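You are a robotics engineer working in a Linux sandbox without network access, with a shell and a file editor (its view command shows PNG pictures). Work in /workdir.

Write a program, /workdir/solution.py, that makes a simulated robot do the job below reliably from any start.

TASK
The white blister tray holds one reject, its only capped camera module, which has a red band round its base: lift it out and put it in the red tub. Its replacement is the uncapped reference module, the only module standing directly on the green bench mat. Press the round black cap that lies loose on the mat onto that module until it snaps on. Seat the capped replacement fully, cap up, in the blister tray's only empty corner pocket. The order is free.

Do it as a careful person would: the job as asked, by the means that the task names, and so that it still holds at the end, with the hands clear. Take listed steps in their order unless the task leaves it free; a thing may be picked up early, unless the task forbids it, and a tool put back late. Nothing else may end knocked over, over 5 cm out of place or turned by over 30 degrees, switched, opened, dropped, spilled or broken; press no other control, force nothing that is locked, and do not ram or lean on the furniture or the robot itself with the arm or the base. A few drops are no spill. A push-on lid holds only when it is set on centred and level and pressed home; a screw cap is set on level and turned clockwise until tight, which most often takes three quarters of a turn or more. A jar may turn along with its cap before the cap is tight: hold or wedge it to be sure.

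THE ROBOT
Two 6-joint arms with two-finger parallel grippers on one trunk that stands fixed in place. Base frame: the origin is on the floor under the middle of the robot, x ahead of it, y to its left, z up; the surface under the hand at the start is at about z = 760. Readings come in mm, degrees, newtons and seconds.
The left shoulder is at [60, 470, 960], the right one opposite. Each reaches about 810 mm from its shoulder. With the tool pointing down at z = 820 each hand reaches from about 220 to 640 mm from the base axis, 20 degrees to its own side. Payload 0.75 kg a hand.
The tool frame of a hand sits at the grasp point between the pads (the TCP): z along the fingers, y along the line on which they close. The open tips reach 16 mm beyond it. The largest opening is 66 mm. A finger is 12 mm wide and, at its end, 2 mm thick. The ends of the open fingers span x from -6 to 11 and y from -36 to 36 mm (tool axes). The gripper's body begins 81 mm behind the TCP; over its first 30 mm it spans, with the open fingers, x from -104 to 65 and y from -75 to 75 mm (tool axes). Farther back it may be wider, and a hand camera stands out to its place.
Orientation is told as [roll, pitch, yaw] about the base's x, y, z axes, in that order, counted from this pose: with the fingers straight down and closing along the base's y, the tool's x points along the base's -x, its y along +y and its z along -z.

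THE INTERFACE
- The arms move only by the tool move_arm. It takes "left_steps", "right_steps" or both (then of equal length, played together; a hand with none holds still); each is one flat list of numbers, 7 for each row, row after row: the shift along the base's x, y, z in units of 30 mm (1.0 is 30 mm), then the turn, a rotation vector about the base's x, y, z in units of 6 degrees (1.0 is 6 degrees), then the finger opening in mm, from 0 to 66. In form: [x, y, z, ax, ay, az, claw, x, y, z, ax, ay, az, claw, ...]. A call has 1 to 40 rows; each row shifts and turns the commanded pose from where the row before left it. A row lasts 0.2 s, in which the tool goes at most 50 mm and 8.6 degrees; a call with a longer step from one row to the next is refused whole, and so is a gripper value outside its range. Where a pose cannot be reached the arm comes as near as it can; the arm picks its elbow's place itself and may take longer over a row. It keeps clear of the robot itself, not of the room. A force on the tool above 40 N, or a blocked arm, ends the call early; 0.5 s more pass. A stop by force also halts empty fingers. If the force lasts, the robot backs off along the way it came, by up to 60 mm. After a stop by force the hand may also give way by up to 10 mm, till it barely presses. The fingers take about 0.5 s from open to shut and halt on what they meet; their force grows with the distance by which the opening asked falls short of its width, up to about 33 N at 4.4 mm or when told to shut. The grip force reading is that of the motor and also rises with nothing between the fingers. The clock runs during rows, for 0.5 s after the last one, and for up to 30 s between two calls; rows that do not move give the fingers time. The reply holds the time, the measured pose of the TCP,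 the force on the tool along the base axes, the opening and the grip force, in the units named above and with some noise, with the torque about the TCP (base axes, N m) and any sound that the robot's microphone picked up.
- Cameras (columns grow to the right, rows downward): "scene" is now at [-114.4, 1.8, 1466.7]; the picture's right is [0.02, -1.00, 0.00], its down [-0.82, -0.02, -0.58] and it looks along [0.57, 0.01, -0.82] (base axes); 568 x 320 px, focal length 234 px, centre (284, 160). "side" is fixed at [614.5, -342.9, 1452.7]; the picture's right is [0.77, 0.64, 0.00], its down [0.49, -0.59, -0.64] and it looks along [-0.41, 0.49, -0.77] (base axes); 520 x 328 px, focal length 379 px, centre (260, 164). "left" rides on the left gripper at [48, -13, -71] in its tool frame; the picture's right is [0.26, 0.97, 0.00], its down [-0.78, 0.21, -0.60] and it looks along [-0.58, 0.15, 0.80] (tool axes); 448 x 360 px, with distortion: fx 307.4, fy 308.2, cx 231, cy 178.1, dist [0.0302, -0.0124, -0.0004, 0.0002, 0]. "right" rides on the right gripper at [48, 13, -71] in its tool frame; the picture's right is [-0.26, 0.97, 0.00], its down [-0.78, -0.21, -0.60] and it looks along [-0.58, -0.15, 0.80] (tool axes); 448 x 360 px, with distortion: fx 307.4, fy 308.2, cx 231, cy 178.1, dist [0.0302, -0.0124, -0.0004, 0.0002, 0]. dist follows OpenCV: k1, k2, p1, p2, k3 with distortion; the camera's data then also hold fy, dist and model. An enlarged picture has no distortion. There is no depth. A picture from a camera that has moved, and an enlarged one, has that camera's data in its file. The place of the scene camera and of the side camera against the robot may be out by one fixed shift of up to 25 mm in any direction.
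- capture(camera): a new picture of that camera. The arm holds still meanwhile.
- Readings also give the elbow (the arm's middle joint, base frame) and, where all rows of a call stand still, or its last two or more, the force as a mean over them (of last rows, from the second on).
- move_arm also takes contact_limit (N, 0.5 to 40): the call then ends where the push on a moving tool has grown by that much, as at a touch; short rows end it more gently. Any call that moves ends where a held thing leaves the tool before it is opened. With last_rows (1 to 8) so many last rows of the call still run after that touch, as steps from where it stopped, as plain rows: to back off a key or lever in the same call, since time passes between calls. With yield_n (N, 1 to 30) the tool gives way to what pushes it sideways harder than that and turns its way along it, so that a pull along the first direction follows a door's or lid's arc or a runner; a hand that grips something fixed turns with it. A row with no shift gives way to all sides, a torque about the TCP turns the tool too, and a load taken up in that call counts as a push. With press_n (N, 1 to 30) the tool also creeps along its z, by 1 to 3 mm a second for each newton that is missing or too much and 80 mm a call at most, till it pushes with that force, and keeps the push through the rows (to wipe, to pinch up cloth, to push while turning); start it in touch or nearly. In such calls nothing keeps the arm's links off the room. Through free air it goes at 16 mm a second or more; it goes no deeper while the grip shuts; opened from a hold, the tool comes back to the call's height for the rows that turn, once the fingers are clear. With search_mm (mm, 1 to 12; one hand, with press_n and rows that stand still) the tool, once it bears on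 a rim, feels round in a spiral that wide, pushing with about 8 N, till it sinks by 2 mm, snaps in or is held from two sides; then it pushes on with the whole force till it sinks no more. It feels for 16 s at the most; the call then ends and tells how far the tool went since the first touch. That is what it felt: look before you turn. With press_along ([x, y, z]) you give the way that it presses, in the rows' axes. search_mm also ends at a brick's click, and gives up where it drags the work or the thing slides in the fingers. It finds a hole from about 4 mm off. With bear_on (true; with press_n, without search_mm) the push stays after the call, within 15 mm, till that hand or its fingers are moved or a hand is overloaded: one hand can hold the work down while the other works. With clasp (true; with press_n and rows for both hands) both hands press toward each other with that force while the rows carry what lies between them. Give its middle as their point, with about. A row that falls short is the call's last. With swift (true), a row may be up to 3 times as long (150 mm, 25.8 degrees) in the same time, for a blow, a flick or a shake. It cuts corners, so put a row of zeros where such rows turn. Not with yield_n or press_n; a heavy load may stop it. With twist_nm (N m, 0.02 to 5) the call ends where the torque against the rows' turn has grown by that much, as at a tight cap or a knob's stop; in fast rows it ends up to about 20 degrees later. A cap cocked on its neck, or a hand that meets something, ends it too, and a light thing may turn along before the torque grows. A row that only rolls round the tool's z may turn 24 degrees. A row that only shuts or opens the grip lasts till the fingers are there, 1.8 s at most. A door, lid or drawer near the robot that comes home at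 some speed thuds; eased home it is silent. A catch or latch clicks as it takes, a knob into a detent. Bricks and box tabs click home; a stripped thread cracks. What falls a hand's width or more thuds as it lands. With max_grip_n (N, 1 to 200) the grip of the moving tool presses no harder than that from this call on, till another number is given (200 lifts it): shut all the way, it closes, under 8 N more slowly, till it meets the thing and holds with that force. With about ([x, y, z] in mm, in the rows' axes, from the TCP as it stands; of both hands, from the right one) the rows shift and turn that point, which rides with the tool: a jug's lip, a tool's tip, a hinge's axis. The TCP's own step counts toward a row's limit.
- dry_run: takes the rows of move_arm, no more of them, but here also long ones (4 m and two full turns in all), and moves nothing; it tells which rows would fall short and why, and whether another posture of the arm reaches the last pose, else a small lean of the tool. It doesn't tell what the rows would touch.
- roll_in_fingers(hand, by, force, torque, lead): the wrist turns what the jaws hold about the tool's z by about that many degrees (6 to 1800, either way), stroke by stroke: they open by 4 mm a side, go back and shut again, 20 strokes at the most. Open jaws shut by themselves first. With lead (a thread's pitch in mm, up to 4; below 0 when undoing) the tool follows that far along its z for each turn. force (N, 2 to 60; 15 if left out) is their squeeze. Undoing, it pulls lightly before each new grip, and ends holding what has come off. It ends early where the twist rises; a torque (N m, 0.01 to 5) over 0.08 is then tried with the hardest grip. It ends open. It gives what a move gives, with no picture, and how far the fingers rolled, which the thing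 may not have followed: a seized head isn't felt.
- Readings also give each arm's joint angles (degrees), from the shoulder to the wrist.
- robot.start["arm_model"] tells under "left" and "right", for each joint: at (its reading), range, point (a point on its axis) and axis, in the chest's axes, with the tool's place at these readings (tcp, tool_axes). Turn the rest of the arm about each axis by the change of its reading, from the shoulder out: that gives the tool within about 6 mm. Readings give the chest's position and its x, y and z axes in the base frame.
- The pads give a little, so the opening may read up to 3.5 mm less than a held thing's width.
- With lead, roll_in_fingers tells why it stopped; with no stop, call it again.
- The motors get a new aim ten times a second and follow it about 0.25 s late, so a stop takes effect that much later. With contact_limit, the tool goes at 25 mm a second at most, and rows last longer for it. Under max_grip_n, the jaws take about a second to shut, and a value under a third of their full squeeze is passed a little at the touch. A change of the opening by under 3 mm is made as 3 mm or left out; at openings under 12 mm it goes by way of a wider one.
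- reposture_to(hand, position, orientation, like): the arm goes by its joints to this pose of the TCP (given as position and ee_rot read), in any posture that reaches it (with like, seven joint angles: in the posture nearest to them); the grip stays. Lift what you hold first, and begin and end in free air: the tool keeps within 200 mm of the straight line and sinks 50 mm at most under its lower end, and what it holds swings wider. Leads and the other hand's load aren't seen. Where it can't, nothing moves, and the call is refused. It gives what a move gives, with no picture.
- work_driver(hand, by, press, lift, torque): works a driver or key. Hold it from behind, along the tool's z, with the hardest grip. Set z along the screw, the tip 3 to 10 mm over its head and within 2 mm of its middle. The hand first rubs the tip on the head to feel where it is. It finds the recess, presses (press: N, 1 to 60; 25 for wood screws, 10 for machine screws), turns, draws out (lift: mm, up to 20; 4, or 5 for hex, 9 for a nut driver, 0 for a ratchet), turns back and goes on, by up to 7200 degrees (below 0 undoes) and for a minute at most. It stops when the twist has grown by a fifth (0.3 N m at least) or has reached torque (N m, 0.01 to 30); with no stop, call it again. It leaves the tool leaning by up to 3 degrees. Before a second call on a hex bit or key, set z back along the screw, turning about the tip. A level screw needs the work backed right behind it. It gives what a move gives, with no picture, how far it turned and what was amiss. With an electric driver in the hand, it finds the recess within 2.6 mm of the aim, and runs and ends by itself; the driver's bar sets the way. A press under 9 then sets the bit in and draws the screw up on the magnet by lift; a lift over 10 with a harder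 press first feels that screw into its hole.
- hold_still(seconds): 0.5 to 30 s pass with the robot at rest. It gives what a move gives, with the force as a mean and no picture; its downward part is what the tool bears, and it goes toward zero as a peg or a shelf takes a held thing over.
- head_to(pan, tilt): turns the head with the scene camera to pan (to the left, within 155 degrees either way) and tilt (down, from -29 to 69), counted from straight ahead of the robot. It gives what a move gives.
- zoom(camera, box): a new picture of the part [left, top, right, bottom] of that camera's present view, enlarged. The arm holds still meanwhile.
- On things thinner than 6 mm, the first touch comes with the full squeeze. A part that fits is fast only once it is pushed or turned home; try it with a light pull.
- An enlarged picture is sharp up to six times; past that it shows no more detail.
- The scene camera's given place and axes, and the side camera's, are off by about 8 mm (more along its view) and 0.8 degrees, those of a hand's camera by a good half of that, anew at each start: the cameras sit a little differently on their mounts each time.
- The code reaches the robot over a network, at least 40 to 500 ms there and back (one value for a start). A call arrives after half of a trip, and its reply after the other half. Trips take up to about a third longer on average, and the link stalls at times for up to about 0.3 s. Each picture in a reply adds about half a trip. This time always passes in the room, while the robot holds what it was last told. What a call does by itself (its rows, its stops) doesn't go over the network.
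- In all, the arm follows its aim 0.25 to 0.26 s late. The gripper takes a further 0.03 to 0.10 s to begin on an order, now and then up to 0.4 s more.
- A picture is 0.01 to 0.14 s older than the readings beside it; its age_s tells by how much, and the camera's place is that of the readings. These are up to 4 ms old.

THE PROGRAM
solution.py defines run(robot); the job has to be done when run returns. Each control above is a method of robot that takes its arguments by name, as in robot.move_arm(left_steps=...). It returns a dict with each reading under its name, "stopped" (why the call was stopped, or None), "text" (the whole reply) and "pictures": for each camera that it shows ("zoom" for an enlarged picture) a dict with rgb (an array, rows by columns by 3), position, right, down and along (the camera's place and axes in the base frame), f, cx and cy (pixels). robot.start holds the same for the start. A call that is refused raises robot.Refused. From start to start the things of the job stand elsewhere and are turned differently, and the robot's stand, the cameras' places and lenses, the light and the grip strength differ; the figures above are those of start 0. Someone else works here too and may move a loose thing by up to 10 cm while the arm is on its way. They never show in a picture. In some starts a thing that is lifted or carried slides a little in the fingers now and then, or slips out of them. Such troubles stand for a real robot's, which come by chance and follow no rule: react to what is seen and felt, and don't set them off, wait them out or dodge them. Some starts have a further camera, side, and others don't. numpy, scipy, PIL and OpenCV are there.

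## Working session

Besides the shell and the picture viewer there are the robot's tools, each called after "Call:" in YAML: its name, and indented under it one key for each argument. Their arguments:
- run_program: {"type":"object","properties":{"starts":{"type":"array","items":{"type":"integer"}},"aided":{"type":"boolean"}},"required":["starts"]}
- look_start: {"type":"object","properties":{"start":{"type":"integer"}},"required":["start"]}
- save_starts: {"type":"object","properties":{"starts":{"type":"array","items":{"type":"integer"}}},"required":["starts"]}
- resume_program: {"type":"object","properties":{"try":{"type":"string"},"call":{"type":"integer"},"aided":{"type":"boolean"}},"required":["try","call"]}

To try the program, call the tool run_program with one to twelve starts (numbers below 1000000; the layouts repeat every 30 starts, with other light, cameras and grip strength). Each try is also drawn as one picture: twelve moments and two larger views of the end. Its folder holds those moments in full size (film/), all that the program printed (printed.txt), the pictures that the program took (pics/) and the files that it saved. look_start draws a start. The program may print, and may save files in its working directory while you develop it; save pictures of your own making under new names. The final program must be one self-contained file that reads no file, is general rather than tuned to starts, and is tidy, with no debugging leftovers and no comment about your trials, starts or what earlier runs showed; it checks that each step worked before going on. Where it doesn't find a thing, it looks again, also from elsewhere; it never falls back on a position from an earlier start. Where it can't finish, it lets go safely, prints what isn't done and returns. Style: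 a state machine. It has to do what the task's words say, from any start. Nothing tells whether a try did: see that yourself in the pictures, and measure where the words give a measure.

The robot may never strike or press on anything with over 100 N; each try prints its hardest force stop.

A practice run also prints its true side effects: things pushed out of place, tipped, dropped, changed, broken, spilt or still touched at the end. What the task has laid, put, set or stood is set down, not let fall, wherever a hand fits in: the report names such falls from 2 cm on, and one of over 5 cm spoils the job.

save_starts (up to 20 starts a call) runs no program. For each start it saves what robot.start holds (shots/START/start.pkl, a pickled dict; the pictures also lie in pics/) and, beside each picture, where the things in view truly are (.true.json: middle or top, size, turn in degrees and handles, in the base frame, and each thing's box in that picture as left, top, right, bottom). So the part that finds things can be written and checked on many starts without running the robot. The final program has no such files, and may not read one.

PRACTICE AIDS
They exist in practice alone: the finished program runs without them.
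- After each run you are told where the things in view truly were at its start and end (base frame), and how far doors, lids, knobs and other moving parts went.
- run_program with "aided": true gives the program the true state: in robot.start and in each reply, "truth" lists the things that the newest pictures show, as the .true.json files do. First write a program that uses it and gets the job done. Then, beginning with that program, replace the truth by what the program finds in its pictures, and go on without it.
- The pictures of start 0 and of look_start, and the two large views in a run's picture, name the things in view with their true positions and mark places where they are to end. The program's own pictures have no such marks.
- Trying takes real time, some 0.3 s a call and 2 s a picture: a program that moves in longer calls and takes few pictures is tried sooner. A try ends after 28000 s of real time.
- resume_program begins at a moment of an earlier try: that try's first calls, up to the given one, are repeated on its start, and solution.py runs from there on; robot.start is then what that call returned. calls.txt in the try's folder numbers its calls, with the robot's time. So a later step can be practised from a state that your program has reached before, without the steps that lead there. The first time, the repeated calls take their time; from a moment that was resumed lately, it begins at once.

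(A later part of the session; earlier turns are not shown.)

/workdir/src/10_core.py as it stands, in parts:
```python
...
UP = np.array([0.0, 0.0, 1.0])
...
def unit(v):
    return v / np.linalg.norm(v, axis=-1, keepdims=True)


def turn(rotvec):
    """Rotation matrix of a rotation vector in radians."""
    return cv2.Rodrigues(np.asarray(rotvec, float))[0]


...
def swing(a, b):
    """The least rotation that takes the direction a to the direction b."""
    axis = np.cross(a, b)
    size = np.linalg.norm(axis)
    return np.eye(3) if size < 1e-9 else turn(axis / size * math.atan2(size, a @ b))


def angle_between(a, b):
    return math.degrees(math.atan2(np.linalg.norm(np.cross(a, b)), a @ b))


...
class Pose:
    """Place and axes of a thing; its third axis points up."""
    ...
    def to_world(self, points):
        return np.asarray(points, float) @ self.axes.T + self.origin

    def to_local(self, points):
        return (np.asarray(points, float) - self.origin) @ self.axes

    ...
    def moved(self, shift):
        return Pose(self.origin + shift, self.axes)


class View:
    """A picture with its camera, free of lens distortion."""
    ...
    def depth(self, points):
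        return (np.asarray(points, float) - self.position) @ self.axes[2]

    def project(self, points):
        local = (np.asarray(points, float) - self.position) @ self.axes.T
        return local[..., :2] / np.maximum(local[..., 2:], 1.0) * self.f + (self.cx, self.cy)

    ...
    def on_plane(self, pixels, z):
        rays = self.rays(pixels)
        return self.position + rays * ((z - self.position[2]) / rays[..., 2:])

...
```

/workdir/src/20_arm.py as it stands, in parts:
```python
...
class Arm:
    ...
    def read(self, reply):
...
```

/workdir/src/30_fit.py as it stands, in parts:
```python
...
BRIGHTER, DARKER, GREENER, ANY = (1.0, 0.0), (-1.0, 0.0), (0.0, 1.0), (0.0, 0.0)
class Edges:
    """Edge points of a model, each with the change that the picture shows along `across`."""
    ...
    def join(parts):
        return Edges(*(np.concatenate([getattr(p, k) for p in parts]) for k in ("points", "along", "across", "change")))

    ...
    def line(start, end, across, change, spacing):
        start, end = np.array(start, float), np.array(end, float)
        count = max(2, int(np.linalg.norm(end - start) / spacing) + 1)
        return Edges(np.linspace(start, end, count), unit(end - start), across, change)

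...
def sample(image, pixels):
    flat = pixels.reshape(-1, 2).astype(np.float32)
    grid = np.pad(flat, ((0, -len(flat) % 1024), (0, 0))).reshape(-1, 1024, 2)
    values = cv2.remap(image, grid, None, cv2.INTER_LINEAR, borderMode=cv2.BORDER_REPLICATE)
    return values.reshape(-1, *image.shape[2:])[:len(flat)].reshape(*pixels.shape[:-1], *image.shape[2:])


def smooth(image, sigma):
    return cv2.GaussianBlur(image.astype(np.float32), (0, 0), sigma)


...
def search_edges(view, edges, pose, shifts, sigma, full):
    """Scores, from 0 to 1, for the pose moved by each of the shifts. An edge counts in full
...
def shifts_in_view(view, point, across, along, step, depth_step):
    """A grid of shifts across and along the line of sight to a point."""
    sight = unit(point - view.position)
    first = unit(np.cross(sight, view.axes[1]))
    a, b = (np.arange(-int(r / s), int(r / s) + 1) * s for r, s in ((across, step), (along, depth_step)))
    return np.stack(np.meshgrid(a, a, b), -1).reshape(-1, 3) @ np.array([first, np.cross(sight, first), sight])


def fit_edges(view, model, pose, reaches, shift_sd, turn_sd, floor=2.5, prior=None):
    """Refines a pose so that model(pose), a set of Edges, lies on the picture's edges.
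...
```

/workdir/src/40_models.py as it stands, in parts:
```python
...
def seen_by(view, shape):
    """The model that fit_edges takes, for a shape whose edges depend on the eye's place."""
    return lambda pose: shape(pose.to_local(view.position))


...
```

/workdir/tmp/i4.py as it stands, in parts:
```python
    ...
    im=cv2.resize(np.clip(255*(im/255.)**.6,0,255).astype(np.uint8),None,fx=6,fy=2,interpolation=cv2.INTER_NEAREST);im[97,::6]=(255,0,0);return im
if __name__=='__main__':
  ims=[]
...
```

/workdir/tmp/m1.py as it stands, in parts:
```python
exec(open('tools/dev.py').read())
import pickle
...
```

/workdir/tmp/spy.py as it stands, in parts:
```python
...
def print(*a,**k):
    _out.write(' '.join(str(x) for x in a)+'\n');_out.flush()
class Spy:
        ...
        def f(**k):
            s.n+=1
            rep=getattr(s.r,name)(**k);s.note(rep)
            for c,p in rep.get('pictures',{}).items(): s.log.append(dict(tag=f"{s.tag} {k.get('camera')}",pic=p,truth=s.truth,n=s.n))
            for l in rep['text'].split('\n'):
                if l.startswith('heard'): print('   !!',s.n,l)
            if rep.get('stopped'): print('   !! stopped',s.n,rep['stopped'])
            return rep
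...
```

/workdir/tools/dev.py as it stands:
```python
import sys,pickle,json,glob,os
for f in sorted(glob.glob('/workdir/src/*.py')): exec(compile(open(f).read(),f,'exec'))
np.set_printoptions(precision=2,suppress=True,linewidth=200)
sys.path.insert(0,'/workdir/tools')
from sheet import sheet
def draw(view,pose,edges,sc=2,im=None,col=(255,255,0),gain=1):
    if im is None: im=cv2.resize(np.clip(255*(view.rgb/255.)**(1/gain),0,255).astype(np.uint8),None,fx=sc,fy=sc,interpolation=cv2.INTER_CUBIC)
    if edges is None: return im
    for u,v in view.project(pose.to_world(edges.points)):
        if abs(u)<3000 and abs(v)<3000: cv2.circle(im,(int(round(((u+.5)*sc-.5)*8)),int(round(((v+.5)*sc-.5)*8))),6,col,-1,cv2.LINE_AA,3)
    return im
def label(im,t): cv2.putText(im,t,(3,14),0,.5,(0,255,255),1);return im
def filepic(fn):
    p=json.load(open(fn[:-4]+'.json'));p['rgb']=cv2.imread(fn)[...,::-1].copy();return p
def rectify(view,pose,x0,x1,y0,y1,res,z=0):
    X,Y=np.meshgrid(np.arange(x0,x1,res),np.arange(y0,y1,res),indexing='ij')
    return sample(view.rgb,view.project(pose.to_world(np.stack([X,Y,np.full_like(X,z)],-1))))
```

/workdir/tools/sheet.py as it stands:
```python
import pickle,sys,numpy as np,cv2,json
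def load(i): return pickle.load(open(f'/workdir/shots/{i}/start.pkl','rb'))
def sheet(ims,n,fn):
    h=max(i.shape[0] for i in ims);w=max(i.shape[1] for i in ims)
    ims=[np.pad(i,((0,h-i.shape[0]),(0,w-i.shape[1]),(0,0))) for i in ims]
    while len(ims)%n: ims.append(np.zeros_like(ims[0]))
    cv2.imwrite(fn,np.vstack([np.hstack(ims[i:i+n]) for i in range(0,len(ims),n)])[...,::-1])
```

View /workdir/tmp/a.png

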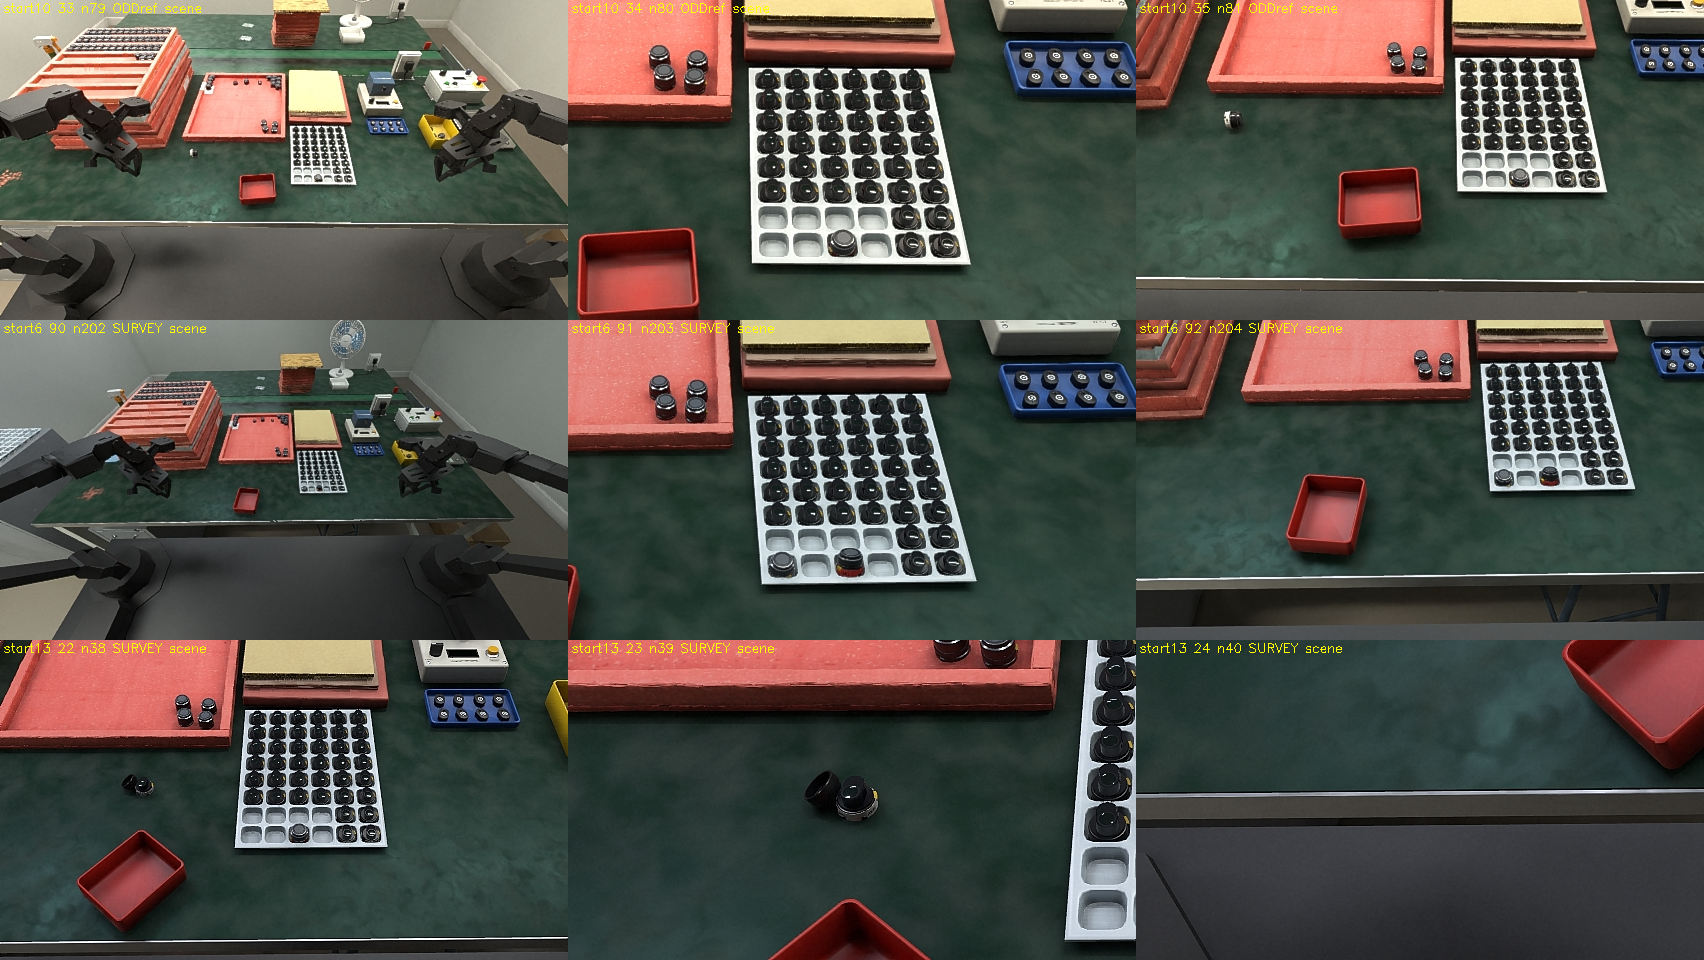

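```bash
cd /workdir && cat > tmp/n1.py <<'E'
exec(open('tools/dev.py').read())
import time
CAP_OUTLINE=[(11.875,0.0),(11.875,7.43),(10.67,7.93),(10.67,10.3),(9.84,11.05)]
BASE_OUTLINE=[(11.9,0.0),(12.6,1.54),(12.6,8.84),(11.6,8.9),(11.6,11.5)]
class Body:
    def __init__(self, outline, marks, band=None):
        self.outline=np.array(outline)
        parts=[]
        for radius,z in marks: parts.append(Edges.ring(radius,z,ANY,48))
        if band is not None:
            for z,way in ((band+1.54,-UP),(band+8.84,UP)):
                ring=Edges.ring(12.6,z,DARKER,64);ring.across[:]=way;parts.append(ring)
        self.rings=Edges.join(parts)
        self.middle=UP*(self.outline[0,1]+self.outline[-1,1])/2
    def edges(self,eye):
        parts=[self.rings]
        bearing,distance=math.atan2(eye[1],eye[0]),math.hypot(eye[0],eye[1])
        for (radius,low),(other,high) in zip(self.outline,self.outline[1:]):
            if radius==other and distance>3*radius:
                for side in(-1,1):
                    out=turn(UP*(bearing+side*math.acos(radius/distance)))[:,0]
                    parts.append(Edges.line(out*radius+UP*(low+0.4),out*radius+UP*(high-0.4),out,ANY,1.0))
        edges=Edges.join(parts)
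        path=edges.points[:,None]+unit(eye-edges.points)[:,None]*np.arange(0.7,24,1.2)[:,None]
        solid=np.interp(path[...,2],self.outline[:,1],self.outline[:,0],0,0)
        return edges[~(np.hypot(path[...,0],path[...,1])<solid-0.2).any(1)]
CAP_MARKS=[(11.875,0),(10.5,0),(11.875,7.43),(10.67,7.93),(9.84,11.05),(7.16,11.25)]
CAPB=Body(CAP_OUTLINE,CAP_MARKS)
CAPPEDB=Body([(r,z-12) for r,z in BASE_OUTLINE]+CAP_OUTLINE,CAP_MARKS+[(11.9,-12),(10.3,-12)],-12)
def directions(count):
    z=1-(2*np.arange(count)+1)/count;a=np.arange(count)*math.pi*(3-math.sqrt(5))
    return np.c_[np.sqrt(1-z*z)*np.cos(a),np.sqrt(1-z*z)*np.sin(a),z]
def fit_any(view,body,spot,across=8,along=16,keep=10,dbg=None):
    model,scale=seen_by(view,body.edges),view.f/view.depth(spot)
    shifts=shifts_in_view(view,spot,across,along,1.3,along)
    starts=[]
    for up in directions(160):
        axes=swing(UP,up);pose=Pose(spot-axes@body.middle,axes)
        e=model(pose)
        scores=search_edges(view,e[::2],pose,shifts,round(0.7*scale,1),3.0)
        starts.append((scores.max()*len(e.points)**0.5,pose.moved(shifts[scores.argmax()])))
    starts.sort(key=lambda s:-s[0])
    fits=[]
    for sc,start in starts[:keep]:
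        pose,share=fit_edges(view,model,start,(1.6,1.2,0.8,0.6,0.4,0.4),10.0,(15,15,0.1),1.5)
        n=len(model(pose).points)
        fits.append((n*(share-0.4),share,pose,sc))
    if dbg is not None: dbg[:]=fits
    return max(fits,key=lambda f:f[0])
if __name__=='__main__':
  ims=[]
  for r in(1,10,18,5):
    m,T,data=pickle.load(open(f'runs/022_start{r}/data.pkl','rb'))
    for i,d in enumerate(data):
        if 'ODD' in d['tag'] and 'scene' not in d['tag'] and d['pic'].get('dist') is None:
            v=View(d['pic']);body=CAPB if 'rou' in d['tag'] else CAPPEDB
            spot=v.on_plane((v.width/2,v.height/2),772);t=time.time();dbg=[]
            sc,share,pose,_=fit_any(v,body,spot,dbg=dbg)
            print(r,i,d['tag'],pose.to_world(body.middle),pose.up,round(sc),round(share,2),[(round(f[0]),round(angle_between(f[2].up,pose.up))) for f in dbg],round(time.time()-t,1))
            ims.append(label(draw(v,pose,body.edges(pose.to_local(v.position)),sc=1,gain=1.5)[20:340,50:400].copy(),f'{r} {i} {share:.2f}'))
  sheet(ims,6,'tmp/a.png')
E
python3 tmp/n1.py
```

```text
1 45 ODDref left [400.03 255.03 764.3 ] [ 0.01  0.03 -1.  ] 44 0.58 [(44, 0), (33, 11), (-20, 134), (17, 50), (-15, 17), (-26, 143), (-1, 17), (-25, 153), (-1, 14), (-18, 146)] 2.5
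1 47 ODDref left [404.58 242.68 769.82] [ 0.04  0.01 -1.  ] 41 0.56 [(15, 17), (13, 22), (7, 149), (-30, 162), (-15, 145), (41, 0), (-26, 130), (-9, 154), (15, 28), (-37, 156)] 2.2
1 49 ODDref left [417.46 241.16 767.61] [ 0.23  0.05 -0.97] 30 0.52 [(-28, 159), (-28, 161), (-22, 170), (8, 11), (30, 0), (14, 159), (19, 157), (12, 12), (-43, 172), (-21, 162)] 2.2
10 38 ODDref left [490.73 332.48 770.71] [ 0.22 -0.97 -0.03] 39 0.55 [(39, 0), (-10, 8), (-24, 14), (-36, 14), (-29, 123), (-40, 151), (-30, 127), (-47, 164), (-27, 17), (-30, 13)] 2.2
10 40 ODDref left [496.25 339.37 764.7 ] [ 0.22 -0.98  0.02] 95 0.72 [(95, 0), (22, 3), (3, 11), (-21, 7), (-48, 152), (-27, 170), (-37, 128), (-46, 145), (-50, 151), (-32, 155)] 2.2
10 42 ODDref left [493.36 346.66 771.75] [ 0.24 -0.97  0.  ] 85 0.68 [(85, 0), (-11, 13), (-26, 10), (-18, 17), (-28, 18), (-31, 157), (-32, 53), (-33, 12), (-24, 167), (-22, 147)] 2.3
10 58 ODDred right [ 454.52 -312.08  770.1 ] [ 0.76 -0.65  0.03] 4 0.42 [(-63, 27), (4, 0), (-17, 15), (-32, 34), (-63, 155), (-62, 154), (-79, 138), (-57, 162), (-69, 151), (-68, 145)] 2.4
10 60 ODDred right [ 445.82 -308.87  771.82] [ 0.77 -0.64  0.03] 41 0.54 [(-28, 18), (41, 0), (-41, 13), (-47, 165), (-34, 130), (-37, 172), (-37, 15), (-47, 174), (-48, 115), (-63, 157)] 2.3
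10 62 ODDred right [ 444.61 -313.9   776.4 ] [ 0.78 -0.63 -0.01] 84 0.67 [(84, 0), (-4, 12), (-52, 74), (-48, 166), (-30, 162), (-53, 137), (-46, 20), (-52, 17), (-56, 16), (-51, 47)] 2.3
18 22 ODDrou left [437.99 261.36 769.43] [0.32 0.95 0.05] 47 0.64 [(26, 6), (47, 0), (-8, 13), (-6, 10), (-38, 114), (-18, 28), (-16, 27), (-21, 50), (-11, 33), (0, 171)] 1.4
18 24 ODDrou left [447.07 269.9  759.17] [0.29 0.95 0.07] 83 0.8 [(83, 0), (15, 180), (82, 3), (-11, 168), (-17, 168), (-22, 149), (-20, 20), (-37, 145), (-29, 49), (-53, 72)] 1.4
18 26 ODDrou left [447.86 275.17 773.2 ] [0.31 0.95 0.02] 27 0.58 [(19, 1), (-15, 68), (-10, 174), (27, 0), (3, 5), (-10, 68), (-8, 105), (-27, 67), (-29, 150), (-38, 70)] 1.4
18 48 ODDred right [ 406.15 -228.41  772.22] [0.81 0.58 0.01] 70 0.69 [(22, 7), (70, 0), (-27, 169), (-65, 125), (-62, 107), (-55, 82), (-40, 74), (-36, 104), (-68, 50), (-49, 163)] 2.1
18 50 ODDred right [ 410.26 -224.16  771.92] [ 0.83  0.54 -0.12] -1 0.4 [(-30, 18), (-1, 0), (-58, 148), (-52, 163), (-61, 139), (-7, 23), (-66, 152), (-40, 14), (-66, 149), (-73, 141)] 2.1
18 52 ODDred right [ 408.52 -217.56  771.13] [0.82 0.57 0.02] 39 0.54 [(-18, 12), (-32, 18), (39, 0), (-59, 172), (-32, 8), (-37, 122), (-26, 16), (-41, 21), (9, 178), (-40, 142)] 2.1
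5 38 ODDref left [360.08 240.4  774.65] [0.53 0.85 0.01] 60 0.6 [(60, 0), (-58, 16), (-36, 13), (-5, 5), (-37, 149), (-43, 25), (-45, 133), (-46, 93), (-54, 49), (-47, 26)] 2.1
5 40 ODDref left [354.68 247.5  773.63] [0.53 0.85 0.05] 54 0.59 [(54, 0), (-27, 16), (-21, 174), (-11, 6), (-60, 129), (-77, 79), (14, 5), (-53, 119), (-61, 88), (-71, 84)] 2.1
5 42 ODDref left [347.02 243.41 774.17] [0.53 0.85 0.02] 22 0.48 [(22, 0), (-3, 8), (-43, 15), (-56, 141), (-33, 26), (-46, 14), (-48, 23), (-59, 157), (-47, 148), (-37, 23)] 2.2
5 58 ODDred right [ 355.49 -163.48  747.32] [ 0.52 -0.85  0.11] -4 0.38 [(-25, 15), (-47, 155), (-45, 136), (-67, 152), (-54, 168), (-4, 0), (-63, 168), (-33, 14), (-63, 152), (-68, 172)] 2.2
5 60 ODDred right [ 340.19 -150.88  768.43] [ 0.59 -0.8  -0.06] 107 0.76 [(107, 0), (-42, 168), (26, 4), (-6, 178), (-32, 97), (-35, 132), (-53, 150), (-43, 164), (-44, 154), (-46, 159)] 2.2
5 62 ODDred right [ 340.5  -149.48  773.11] [ 0.6  -0.79 -0.09] 75 0.64 [(75, 0), (-9, 17), (-12, 178), (-28, 12), (-34, 148), (-49, 132), (-30, 134), (-59, 62), (-20, 8), (-36, 161)] 2.2
```

View /workdir/tmp/a.png

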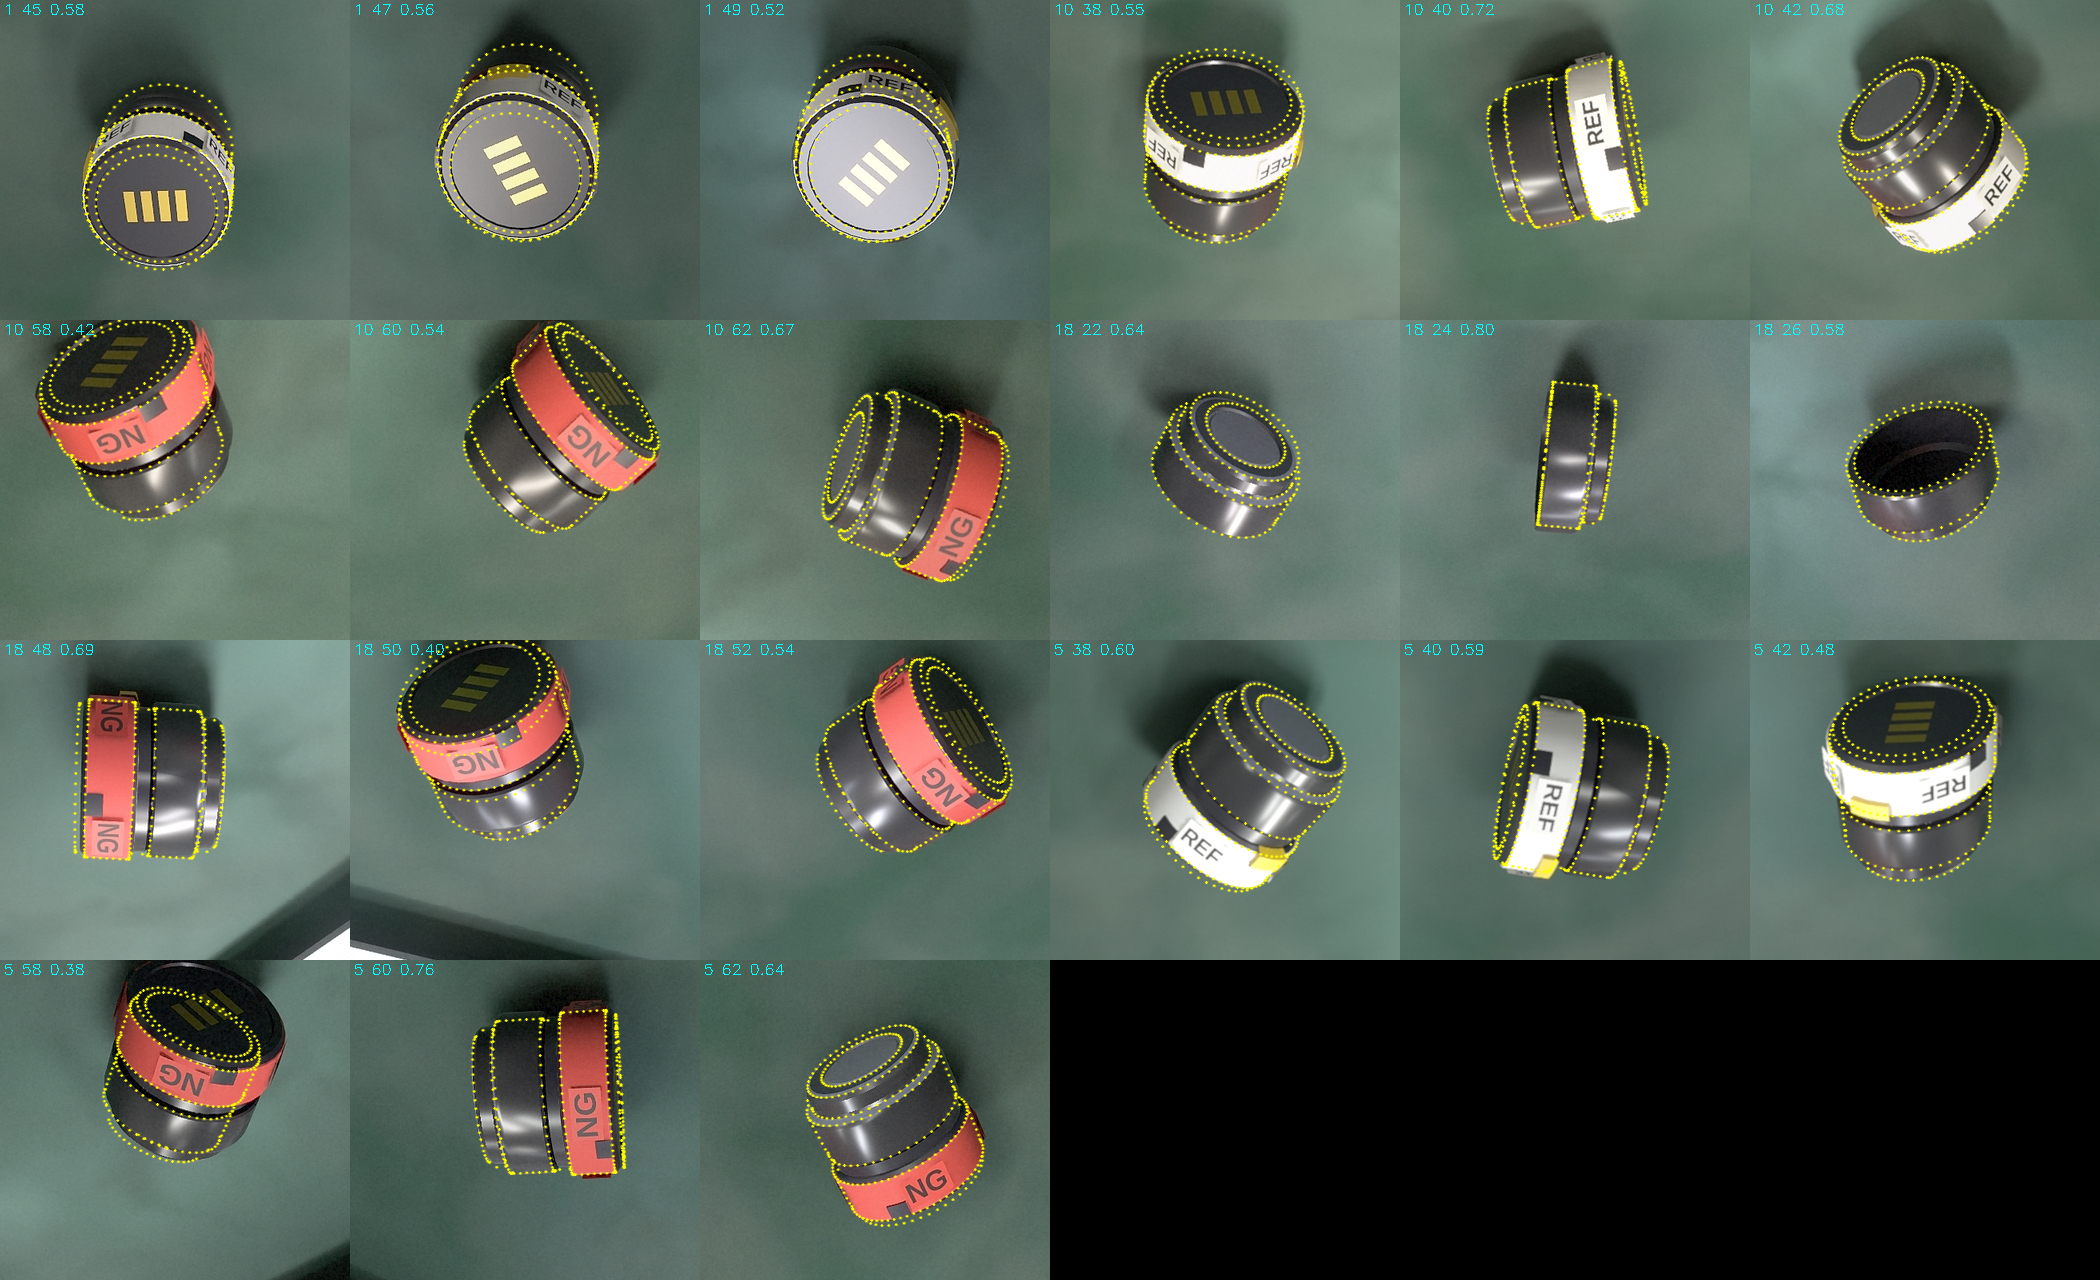

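```bash
cd /workdir && cat > tmp/n2.py <<'E'
__name__='x'
exec(open('tmp/n1.py').read())
from multiprocessing import Pool
def one(a):
    r,i,d=a
    v=View(d['pic']);body=CAPB if 'rou' in d['tag'] else CAPPEDB
    spot=v.on_plane((v.width/2,v.height/2),772)
    sc,share,pose,_=fit_any(v,body,spot,across=12)
    return r,i,d['tag'],d['pic'],pose.origin,pose.axes,share
jobs=[]
for r in(1,10,18,5):
    m,T,data=pickle.load(open(f'runs/022_start{r}/data.pkl','rb'))
    jobs+=[(r,i,d) for i,d in enumerate(data) if 'ODD' in d['tag'] and 'scene' not in d['tag'] and d['pic'].get('dist') is None]
res=[one(j) for j in jobs]
pickle.dump(res,open('tmp/odd.pkl','wb'))
E
nproc; python3 tmp/n2.py; cat > tmp/n3.py <<'E'
__name__='x'
exec(open('tmp/n1.py').read())
res=pickle.load(open('tmp/odd.pkl','rb'))
rs=np.arange(5,14,.05);zs=np.arange(-14,13,.05)
maps=[]
for kind in('capped','rou'):
  acc=np.zeros((len(zs),len(rs)));cnt=np.zeros_like(acc)
  for r,i,tag,pic,o,ax,share in res:
    if ('rou' in tag)!=(kind=='rou') or share<.45: continue
    body=CAPB if kind=='rou' else CAPPEDB
    v=View(pic);pose=Pose(o,ax);eye=pose.to_local(v.position)
    g=np.log(smooth(v.rgb.mean(2),.8)+15)
    gx,gy=cv2.Sobel(g,-1,1,0),cv2.Sobel(g,-1,0,1)
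    R,Z=np.meshgrid(rs,zs)
    for a in np.arange(0,2*math.pi,.13):
        P=np.stack([R*math.cos(a),R*math.sin(a),Z],-1);t=np.array([-math.sin(a),math.cos(a),0])
        px=v.project(pose.to_world(P));tt=unit(v.project(pose.to_world(P+.05*t))-px)
        s=np.abs(sample(gx,px)*tt[...,1]-sample(gy,px)*tt[...,0])
        d=unit(eye);path=P[::4,::4,None]+d*np.arange(1.5,24,1.5)[:,None]
        vis=~(np.hypot(path[...,0],path[...,1])<np.interp(path[...,2],body.outline[:,1],body.outline[:,0],0,0)-1).any(-1)
        vis=cv2.resize(vis.astype(np.uint8),(len(rs),len(zs)),interpolation=0)
        acc+=vis*s/(s+.3);cnt+=vis
  m=acc/np.maximum(cnt,20)
  im=cv2.applyColorMap(np.clip(m/m.max()*255,0,255).astype(np.uint8),cv2.COLORMAP_INFERNO)[::-1,:,::-1]
  im=cv2.resize(im,None,fx=2,fy=2,interpolation=cv2.INTER_LINEAR)
  for z in range(-14,13): cv2.putText(im,str(z),(0,int((13-z)*40)+4),0,.4,(255,255,255),1);cv2.line(im,(22,int((13-z)*40)),(30,int((13-z)*40)),(255,255,255))
  for r in range(6,14): cv2.putText(im,str(r),(int((r-5)*40)-4,12),0,.4,(255,255,255),1)
  pk=(m==ndimage.maximum_filter(m,9))&(m>.6*m.max())
  print(kind,[(round(rs[j],2),round(zs[i],2),round(m[i,j],2)) for i,j in np.argwhere(pk)])
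  maps.append(im)
sheet(maps,2,'tmp/a.png')
E
python3 tmp/n3.py | sed 's/np.float64//g'
```

```text
2
capped [((10.45), (-11.9), (0.5)), ((11.85), (-11.3), (0.64)), ((10.35), (-11.0), (0.53)), ((12.55), (-10.6), (0.76)), ((10.35), (-10.15), (0.65)), ((9.65), (-3.6), (0.73)), ((12.55), (-3.1), (0.75)), ((10.15), (-3.0), (0.63)), ((10.95), (-2.75), (0.59)), ((9.3), (-2.65), (0.74)), ((11.35), (-2.65), (0.59)), ((11.55), (-0.6), (0.68)), ((9.35), (-0.3), (0.75)), ((11.95), (-0.1), (0.69)), ((9.55), (0.35), (0.79)), ((10.35), (0.5), (0.61)), ((9.75), (0.7), (0.64)), ((9.2), (7.15), (0.73)), ((11.95), (7.35), (0.58)), ((10.15), (7.65), (0.58)), ((9.35), (7.8), (0.6)), ((10.9), (8.0), (0.56)), ((8.4), (8.2), (0.53)), ((8.55), (8.45), (0.52)), ((7.8), (10.35), (0.64)), ((8.15), (10.35), (0.62)), ((10.35), (10.35), (0.55)), ((7.4), (10.4), (0.64)), ((9.55), (10.95), (0.63)), ((9.85), (10.95), (0.63)), ((9.15), (11.25), (0.68)), ((7.25), (11.35), (0.75)), ((6.45), (11.5), (0.65))]
rou [((6.55), (-1.1), (0.53)), ((8.45), (-1.1), (0.6)), ((5.6), (-1.05), (0.52)), ((6.85), (-1.05), (0.53)), ((7.6), (-1.05), (0.55)), ((5.0), (-1.0), (0.55)), ((9.1), (-0.8), (0.61)), ((9.45), (-0.8), (0.61)), ((10.25), (-0.8), (0.58)), ((9.75), (-0.05), (0.63)), ((5.5), (0.05), (0.57)), ((6.3), (0.05), (0.57)), ((7.35), (0.05), (0.56)), ((7.75), (0.05), (0.56)), ((8.75), (0.05), (0.57)), ((10.55), (0.05), (0.68)), ((11.65), (0.05), (0.66)), ((5.1), (0.1), (0.56)), ((6.8), (0.1), (0.56)), ((9.55), (7.05), (0.62)), ((11.75), (7.4), (0.62)), ((9.75), (7.5), (0.62)), ((10.35), (7.6), (0.6)), ((9.75), (8.0), (0.65)), ((10.7), (8.05), (0.61)), ((9.1), (8.1), (0.58)), ((10.25), (8.1), (0.57)), ((8.6), (8.15), (0.59)), ((10.95), (8.15), (0.62)), ((7.45), (10.2), (0.57)), ((10.15), (10.45), (0.53)), ((6.65),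 (10.5), (0.78)), ((8.55), (10.7), (0.69)), ((9.75), (10.95), (0.61)), ((6.1), (11.0), (0.67)), ((8.75), (11.0), (0.68)), ((7.2), (11.3), (0.67)), ((6.75), (11.35), (0.65))]
```

View /workdir/tmp/a.png

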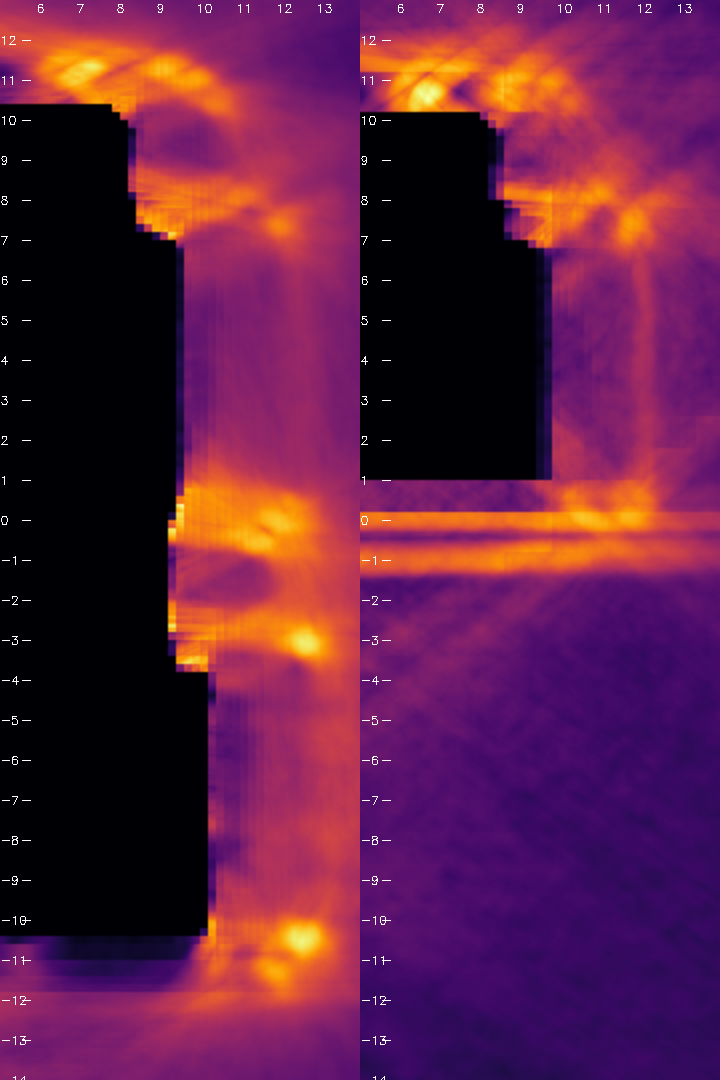

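```bash
cd /workdir && cat tools/entries.py | head -30; python3 tools/entries.py 019 | tail -32; python3 tools/entries.py 020 | tail -16
cat > tmp/n4.py <<'E'
exec(open('tools/dev.py').read())
ims=[]
for d in sorted(glob.glob('runs/020_*')):
    m,T,data=pickle.load(open(d+'/data.pkl','rb'))
    for i,e in enumerate(data):
        if e['tag'].startswith('DISCARD') and e['pic'].get('dist') is not None:
            v=View(e['pic']);ims.append(label(v.rgb.copy(),d[-7:]+' '+str(i)))
sheet(ims[:12],4,'tmp/a.png');print(len(ims))
E
python3 tmp/n4.py; grep -h "^  tub" runs/020_*/log.txt | tail -22
```

```text
import sys,re,glob,numpy as np
np.set_printoptions(precision=1,suppress=True,floatmode='fixed',sign=' ')
V=lambda s:np.array(s.split(),float)
for pre in sys.argv[1:]:
  for d in sorted(glob.glob('/workdir/runs/'+pre+'*'),key=lambda d:int(d.split('start')[-1])):
    L=open(d+'/log.txt').read().split('\n')
    for i,l in enumerate(L[:-3]):
        if l.startswith('  press') and L[i+1].startswith('    adv') and L[i+2].startswith('  press'):
            a=V(re.findall(r'\[(.*?)\]',l)[0])
            if a[2]>27.5: continue
            s,e=map(V,re.findall(r'\[(.*?)\]',L[i+1]));b=V(re.findall(r'\[(.*?)\]',L[i+2])[0])
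            if a[2]+s[2]>19.5: continue
            print(d.split('/')[-1][2:].replace('start',''),L[i+1].split()[1][0],L[i+1].split()[-1],a,'e',e,'->',b,L[i+2].split(']')[-1])
9_9 l 622 [-2.5 -0.1 24.5] e [-0.1 -0.7  0.4] -> [ 0.6 -0.1 17.9]  0 0
9_10 l 527 [-1.7 -0.8 24.4] e [ 0.3 -0.3 -0.2] -> [  1.4   0.8  17.1]  0 1
9_12 l 605 [-1.3 -0.4 24.9] e [-0.5 -0.1  2.7] -> [-0.7 -0.2 19.6]  2 1
9_12 l 605 [-1.7 -2.0 24.3] e [-0.1  0.7  1.5] -> [  0.5   1.3  19.6]  0 1
9_12 l 607 [-2.2 -2.0 25.1] e [-0.4  0.7  1.3] -> [  0.8   1.2  18.7]  0 1
9_12 l 607 [-2.1 -2.3 25.0] e [ 0.5 -1.8  2.6] -> [ 1.0 -1.0 20.0]  1 1
9_15 r 594 [-2.8 -0.8 24.9] e [ 0.4  0.1 -0.7] -> [ 0.9 -0.3 17.0]  0 0
9_16 l 607 [-1.6 -1.4 24.1] e [ 1.8 -0.5  2.6] -> [ 3.8 -0.7 20.0]  0 1
9_16 l 607 [-2.0 -1.2 24.9] e [ 1.4  0.0  2.8] -> [ 3.1 -0.3 20.0]  0 1
9_16 l 606 [-1.0 -1.6 25.2] e [ 0.7 -0.1  2.9] -> [ 2.5 -0.5 16.7]  6 0
9_16 l 608 [-1.7 -1.1 23.5] e [ 1.5 -0.6  2.6] -> [ 3.6 -1.1 20.1]  0 1
9_16 l 609 [-2.2 -1.5 24.5] e [ 1.5 -0.2  2.7] -> [ 3.6 -0.3 20.1]  0 1
9_17 l 641 [-2.8 -1.0 24.0] e [ 1.1  0.1  2.5] -> [  3.3   0.2  20.2]  0 0
9_17 l 640 [-1.6 -1.5 24.3] e [ 0.2 -0.2  0.3] -> [  1.2   0.3  17.8]  0 0
9_18 l 516 [-2.1 -0.7 25.2] e [ 2.1  0.3 -0.3] -> [  4.0   0.7  17.1]  0 0
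9_19 l 491 [-1.8 -1.4 24.8] e [ 0.8 -0.2 -0.1] -> [  2.3   0.2  17.0]  0 0
0_6 l 513 [-2.0 -0.4 23.9] e [ 0.3 -0.1 -0.6] -> [  1.7   0.5  16.6]  0 0
0_11 l 387 [-1.9 -0.4 24.1] e [ 0.4 -0.3  0.2] -> [  1.0   0.5  17.6]  0 1
0_12 l 603 [-2.0 -2.6 24.7] e [ 0.4 -1.5  2.9] -> [ 0.9 -0.8 20.3]  0 0
0_12 l 604 [-3.0 -1.1 24.4] e [ 2.2 -0.3  2.6] -> [ 3.4 -0.2 20.4]  0 0
0_12 l 604 [-2.1 -1.8 24.0] e [-0.1  0.4  1.0] -> [  0.9   1.1  19.0]  0 0
0_12 l 604 [-1.0 -1.9 24.6] e [-0.4  0.2  2.8] -> [-0.6  1.0 20.1]  2 1
0_12 l 605 [-2.5 -2.3 24.5] e [ 1.1 -0.7  3.2] -> [ 0.9 -0.3 20.5]  1 1
0_12 l 607 [-2.6 -1.9 25.0] e [-0.4 -1.9  2.7] -> [ 2.7 -0.3 14.3]  7 1
0_12 l 608 [-2.4 -1.6 25.3] e [ 0.2 -0.1  0.4] -> [  0.8   0.2  18.1]  0 1
0_13 l 476 [-2.3 -0.8 23.8] e [ 1.5  0.6  2.5] -> [  3.7   0.2  19.7]  0 1
0_13 l 479 [-2.4 -1.4 24.4] e [ 0.7 -0.6  0.9] -> [ 1.5 -0.0 18.3]  0 1
0_16 l 602 [-3.1 -1.7 24.9] e [-0.0  0.9  0.1] -> [ 0.5 -0.6 17.5]  0 0
13
  tub [ 303.77   20.22  762.89] 0.3 0.33
  tub [ 287.50  227.50  760.00] 0.94 1.0
  tub [ 287.50  227.50  760.00] 0.94 1.0
  tub [ 287.50  227.50  760.00] 0.94 1.0
  tub [ 287.50  227.50  760.00] 0.94 1.0
  tub [ 308.73  216.79  752.08] 0.32 0.41
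  tub [ 323.73  201.79  752.08] 0.29 0.46
  tub [ 303.73  214.29  752.08] 0.33 0.35
  tub [325.00 -15.00 760.00] 0.88 1.0
  tub [325.00 -15.00 760.00] 0.88 1.0
  tub [ 355.00   92.50  760.00] 0.95 1.0
  tub [ 355.00   92.50  760.00] 0.94 1.0
  tub [ 355.00   92.50  760.00] 0.94 1.0
  tub [ 364.10   90.37  753.13] 0.38 0.39
  tub [ 369.10   90.37  753.13] 0.33 0.34
  tub [ 359.10   92.87  753.13] 0.34 0.36
  tub [ 355.00   92.50  760.00] 0.95 1.0
  tub [ 362.41   84.78  760.36] 0.31 0.39
  tub [ 372.41   99.78  760.36] 0.29 0.37
  tub [ 357.41   87.28  760.36] 0.31 0.39
  tub [ 330.00   42.50  760.00] 0.95 1.0
  tub [385.00  -2.50 760.00] 0.95 1.0
```

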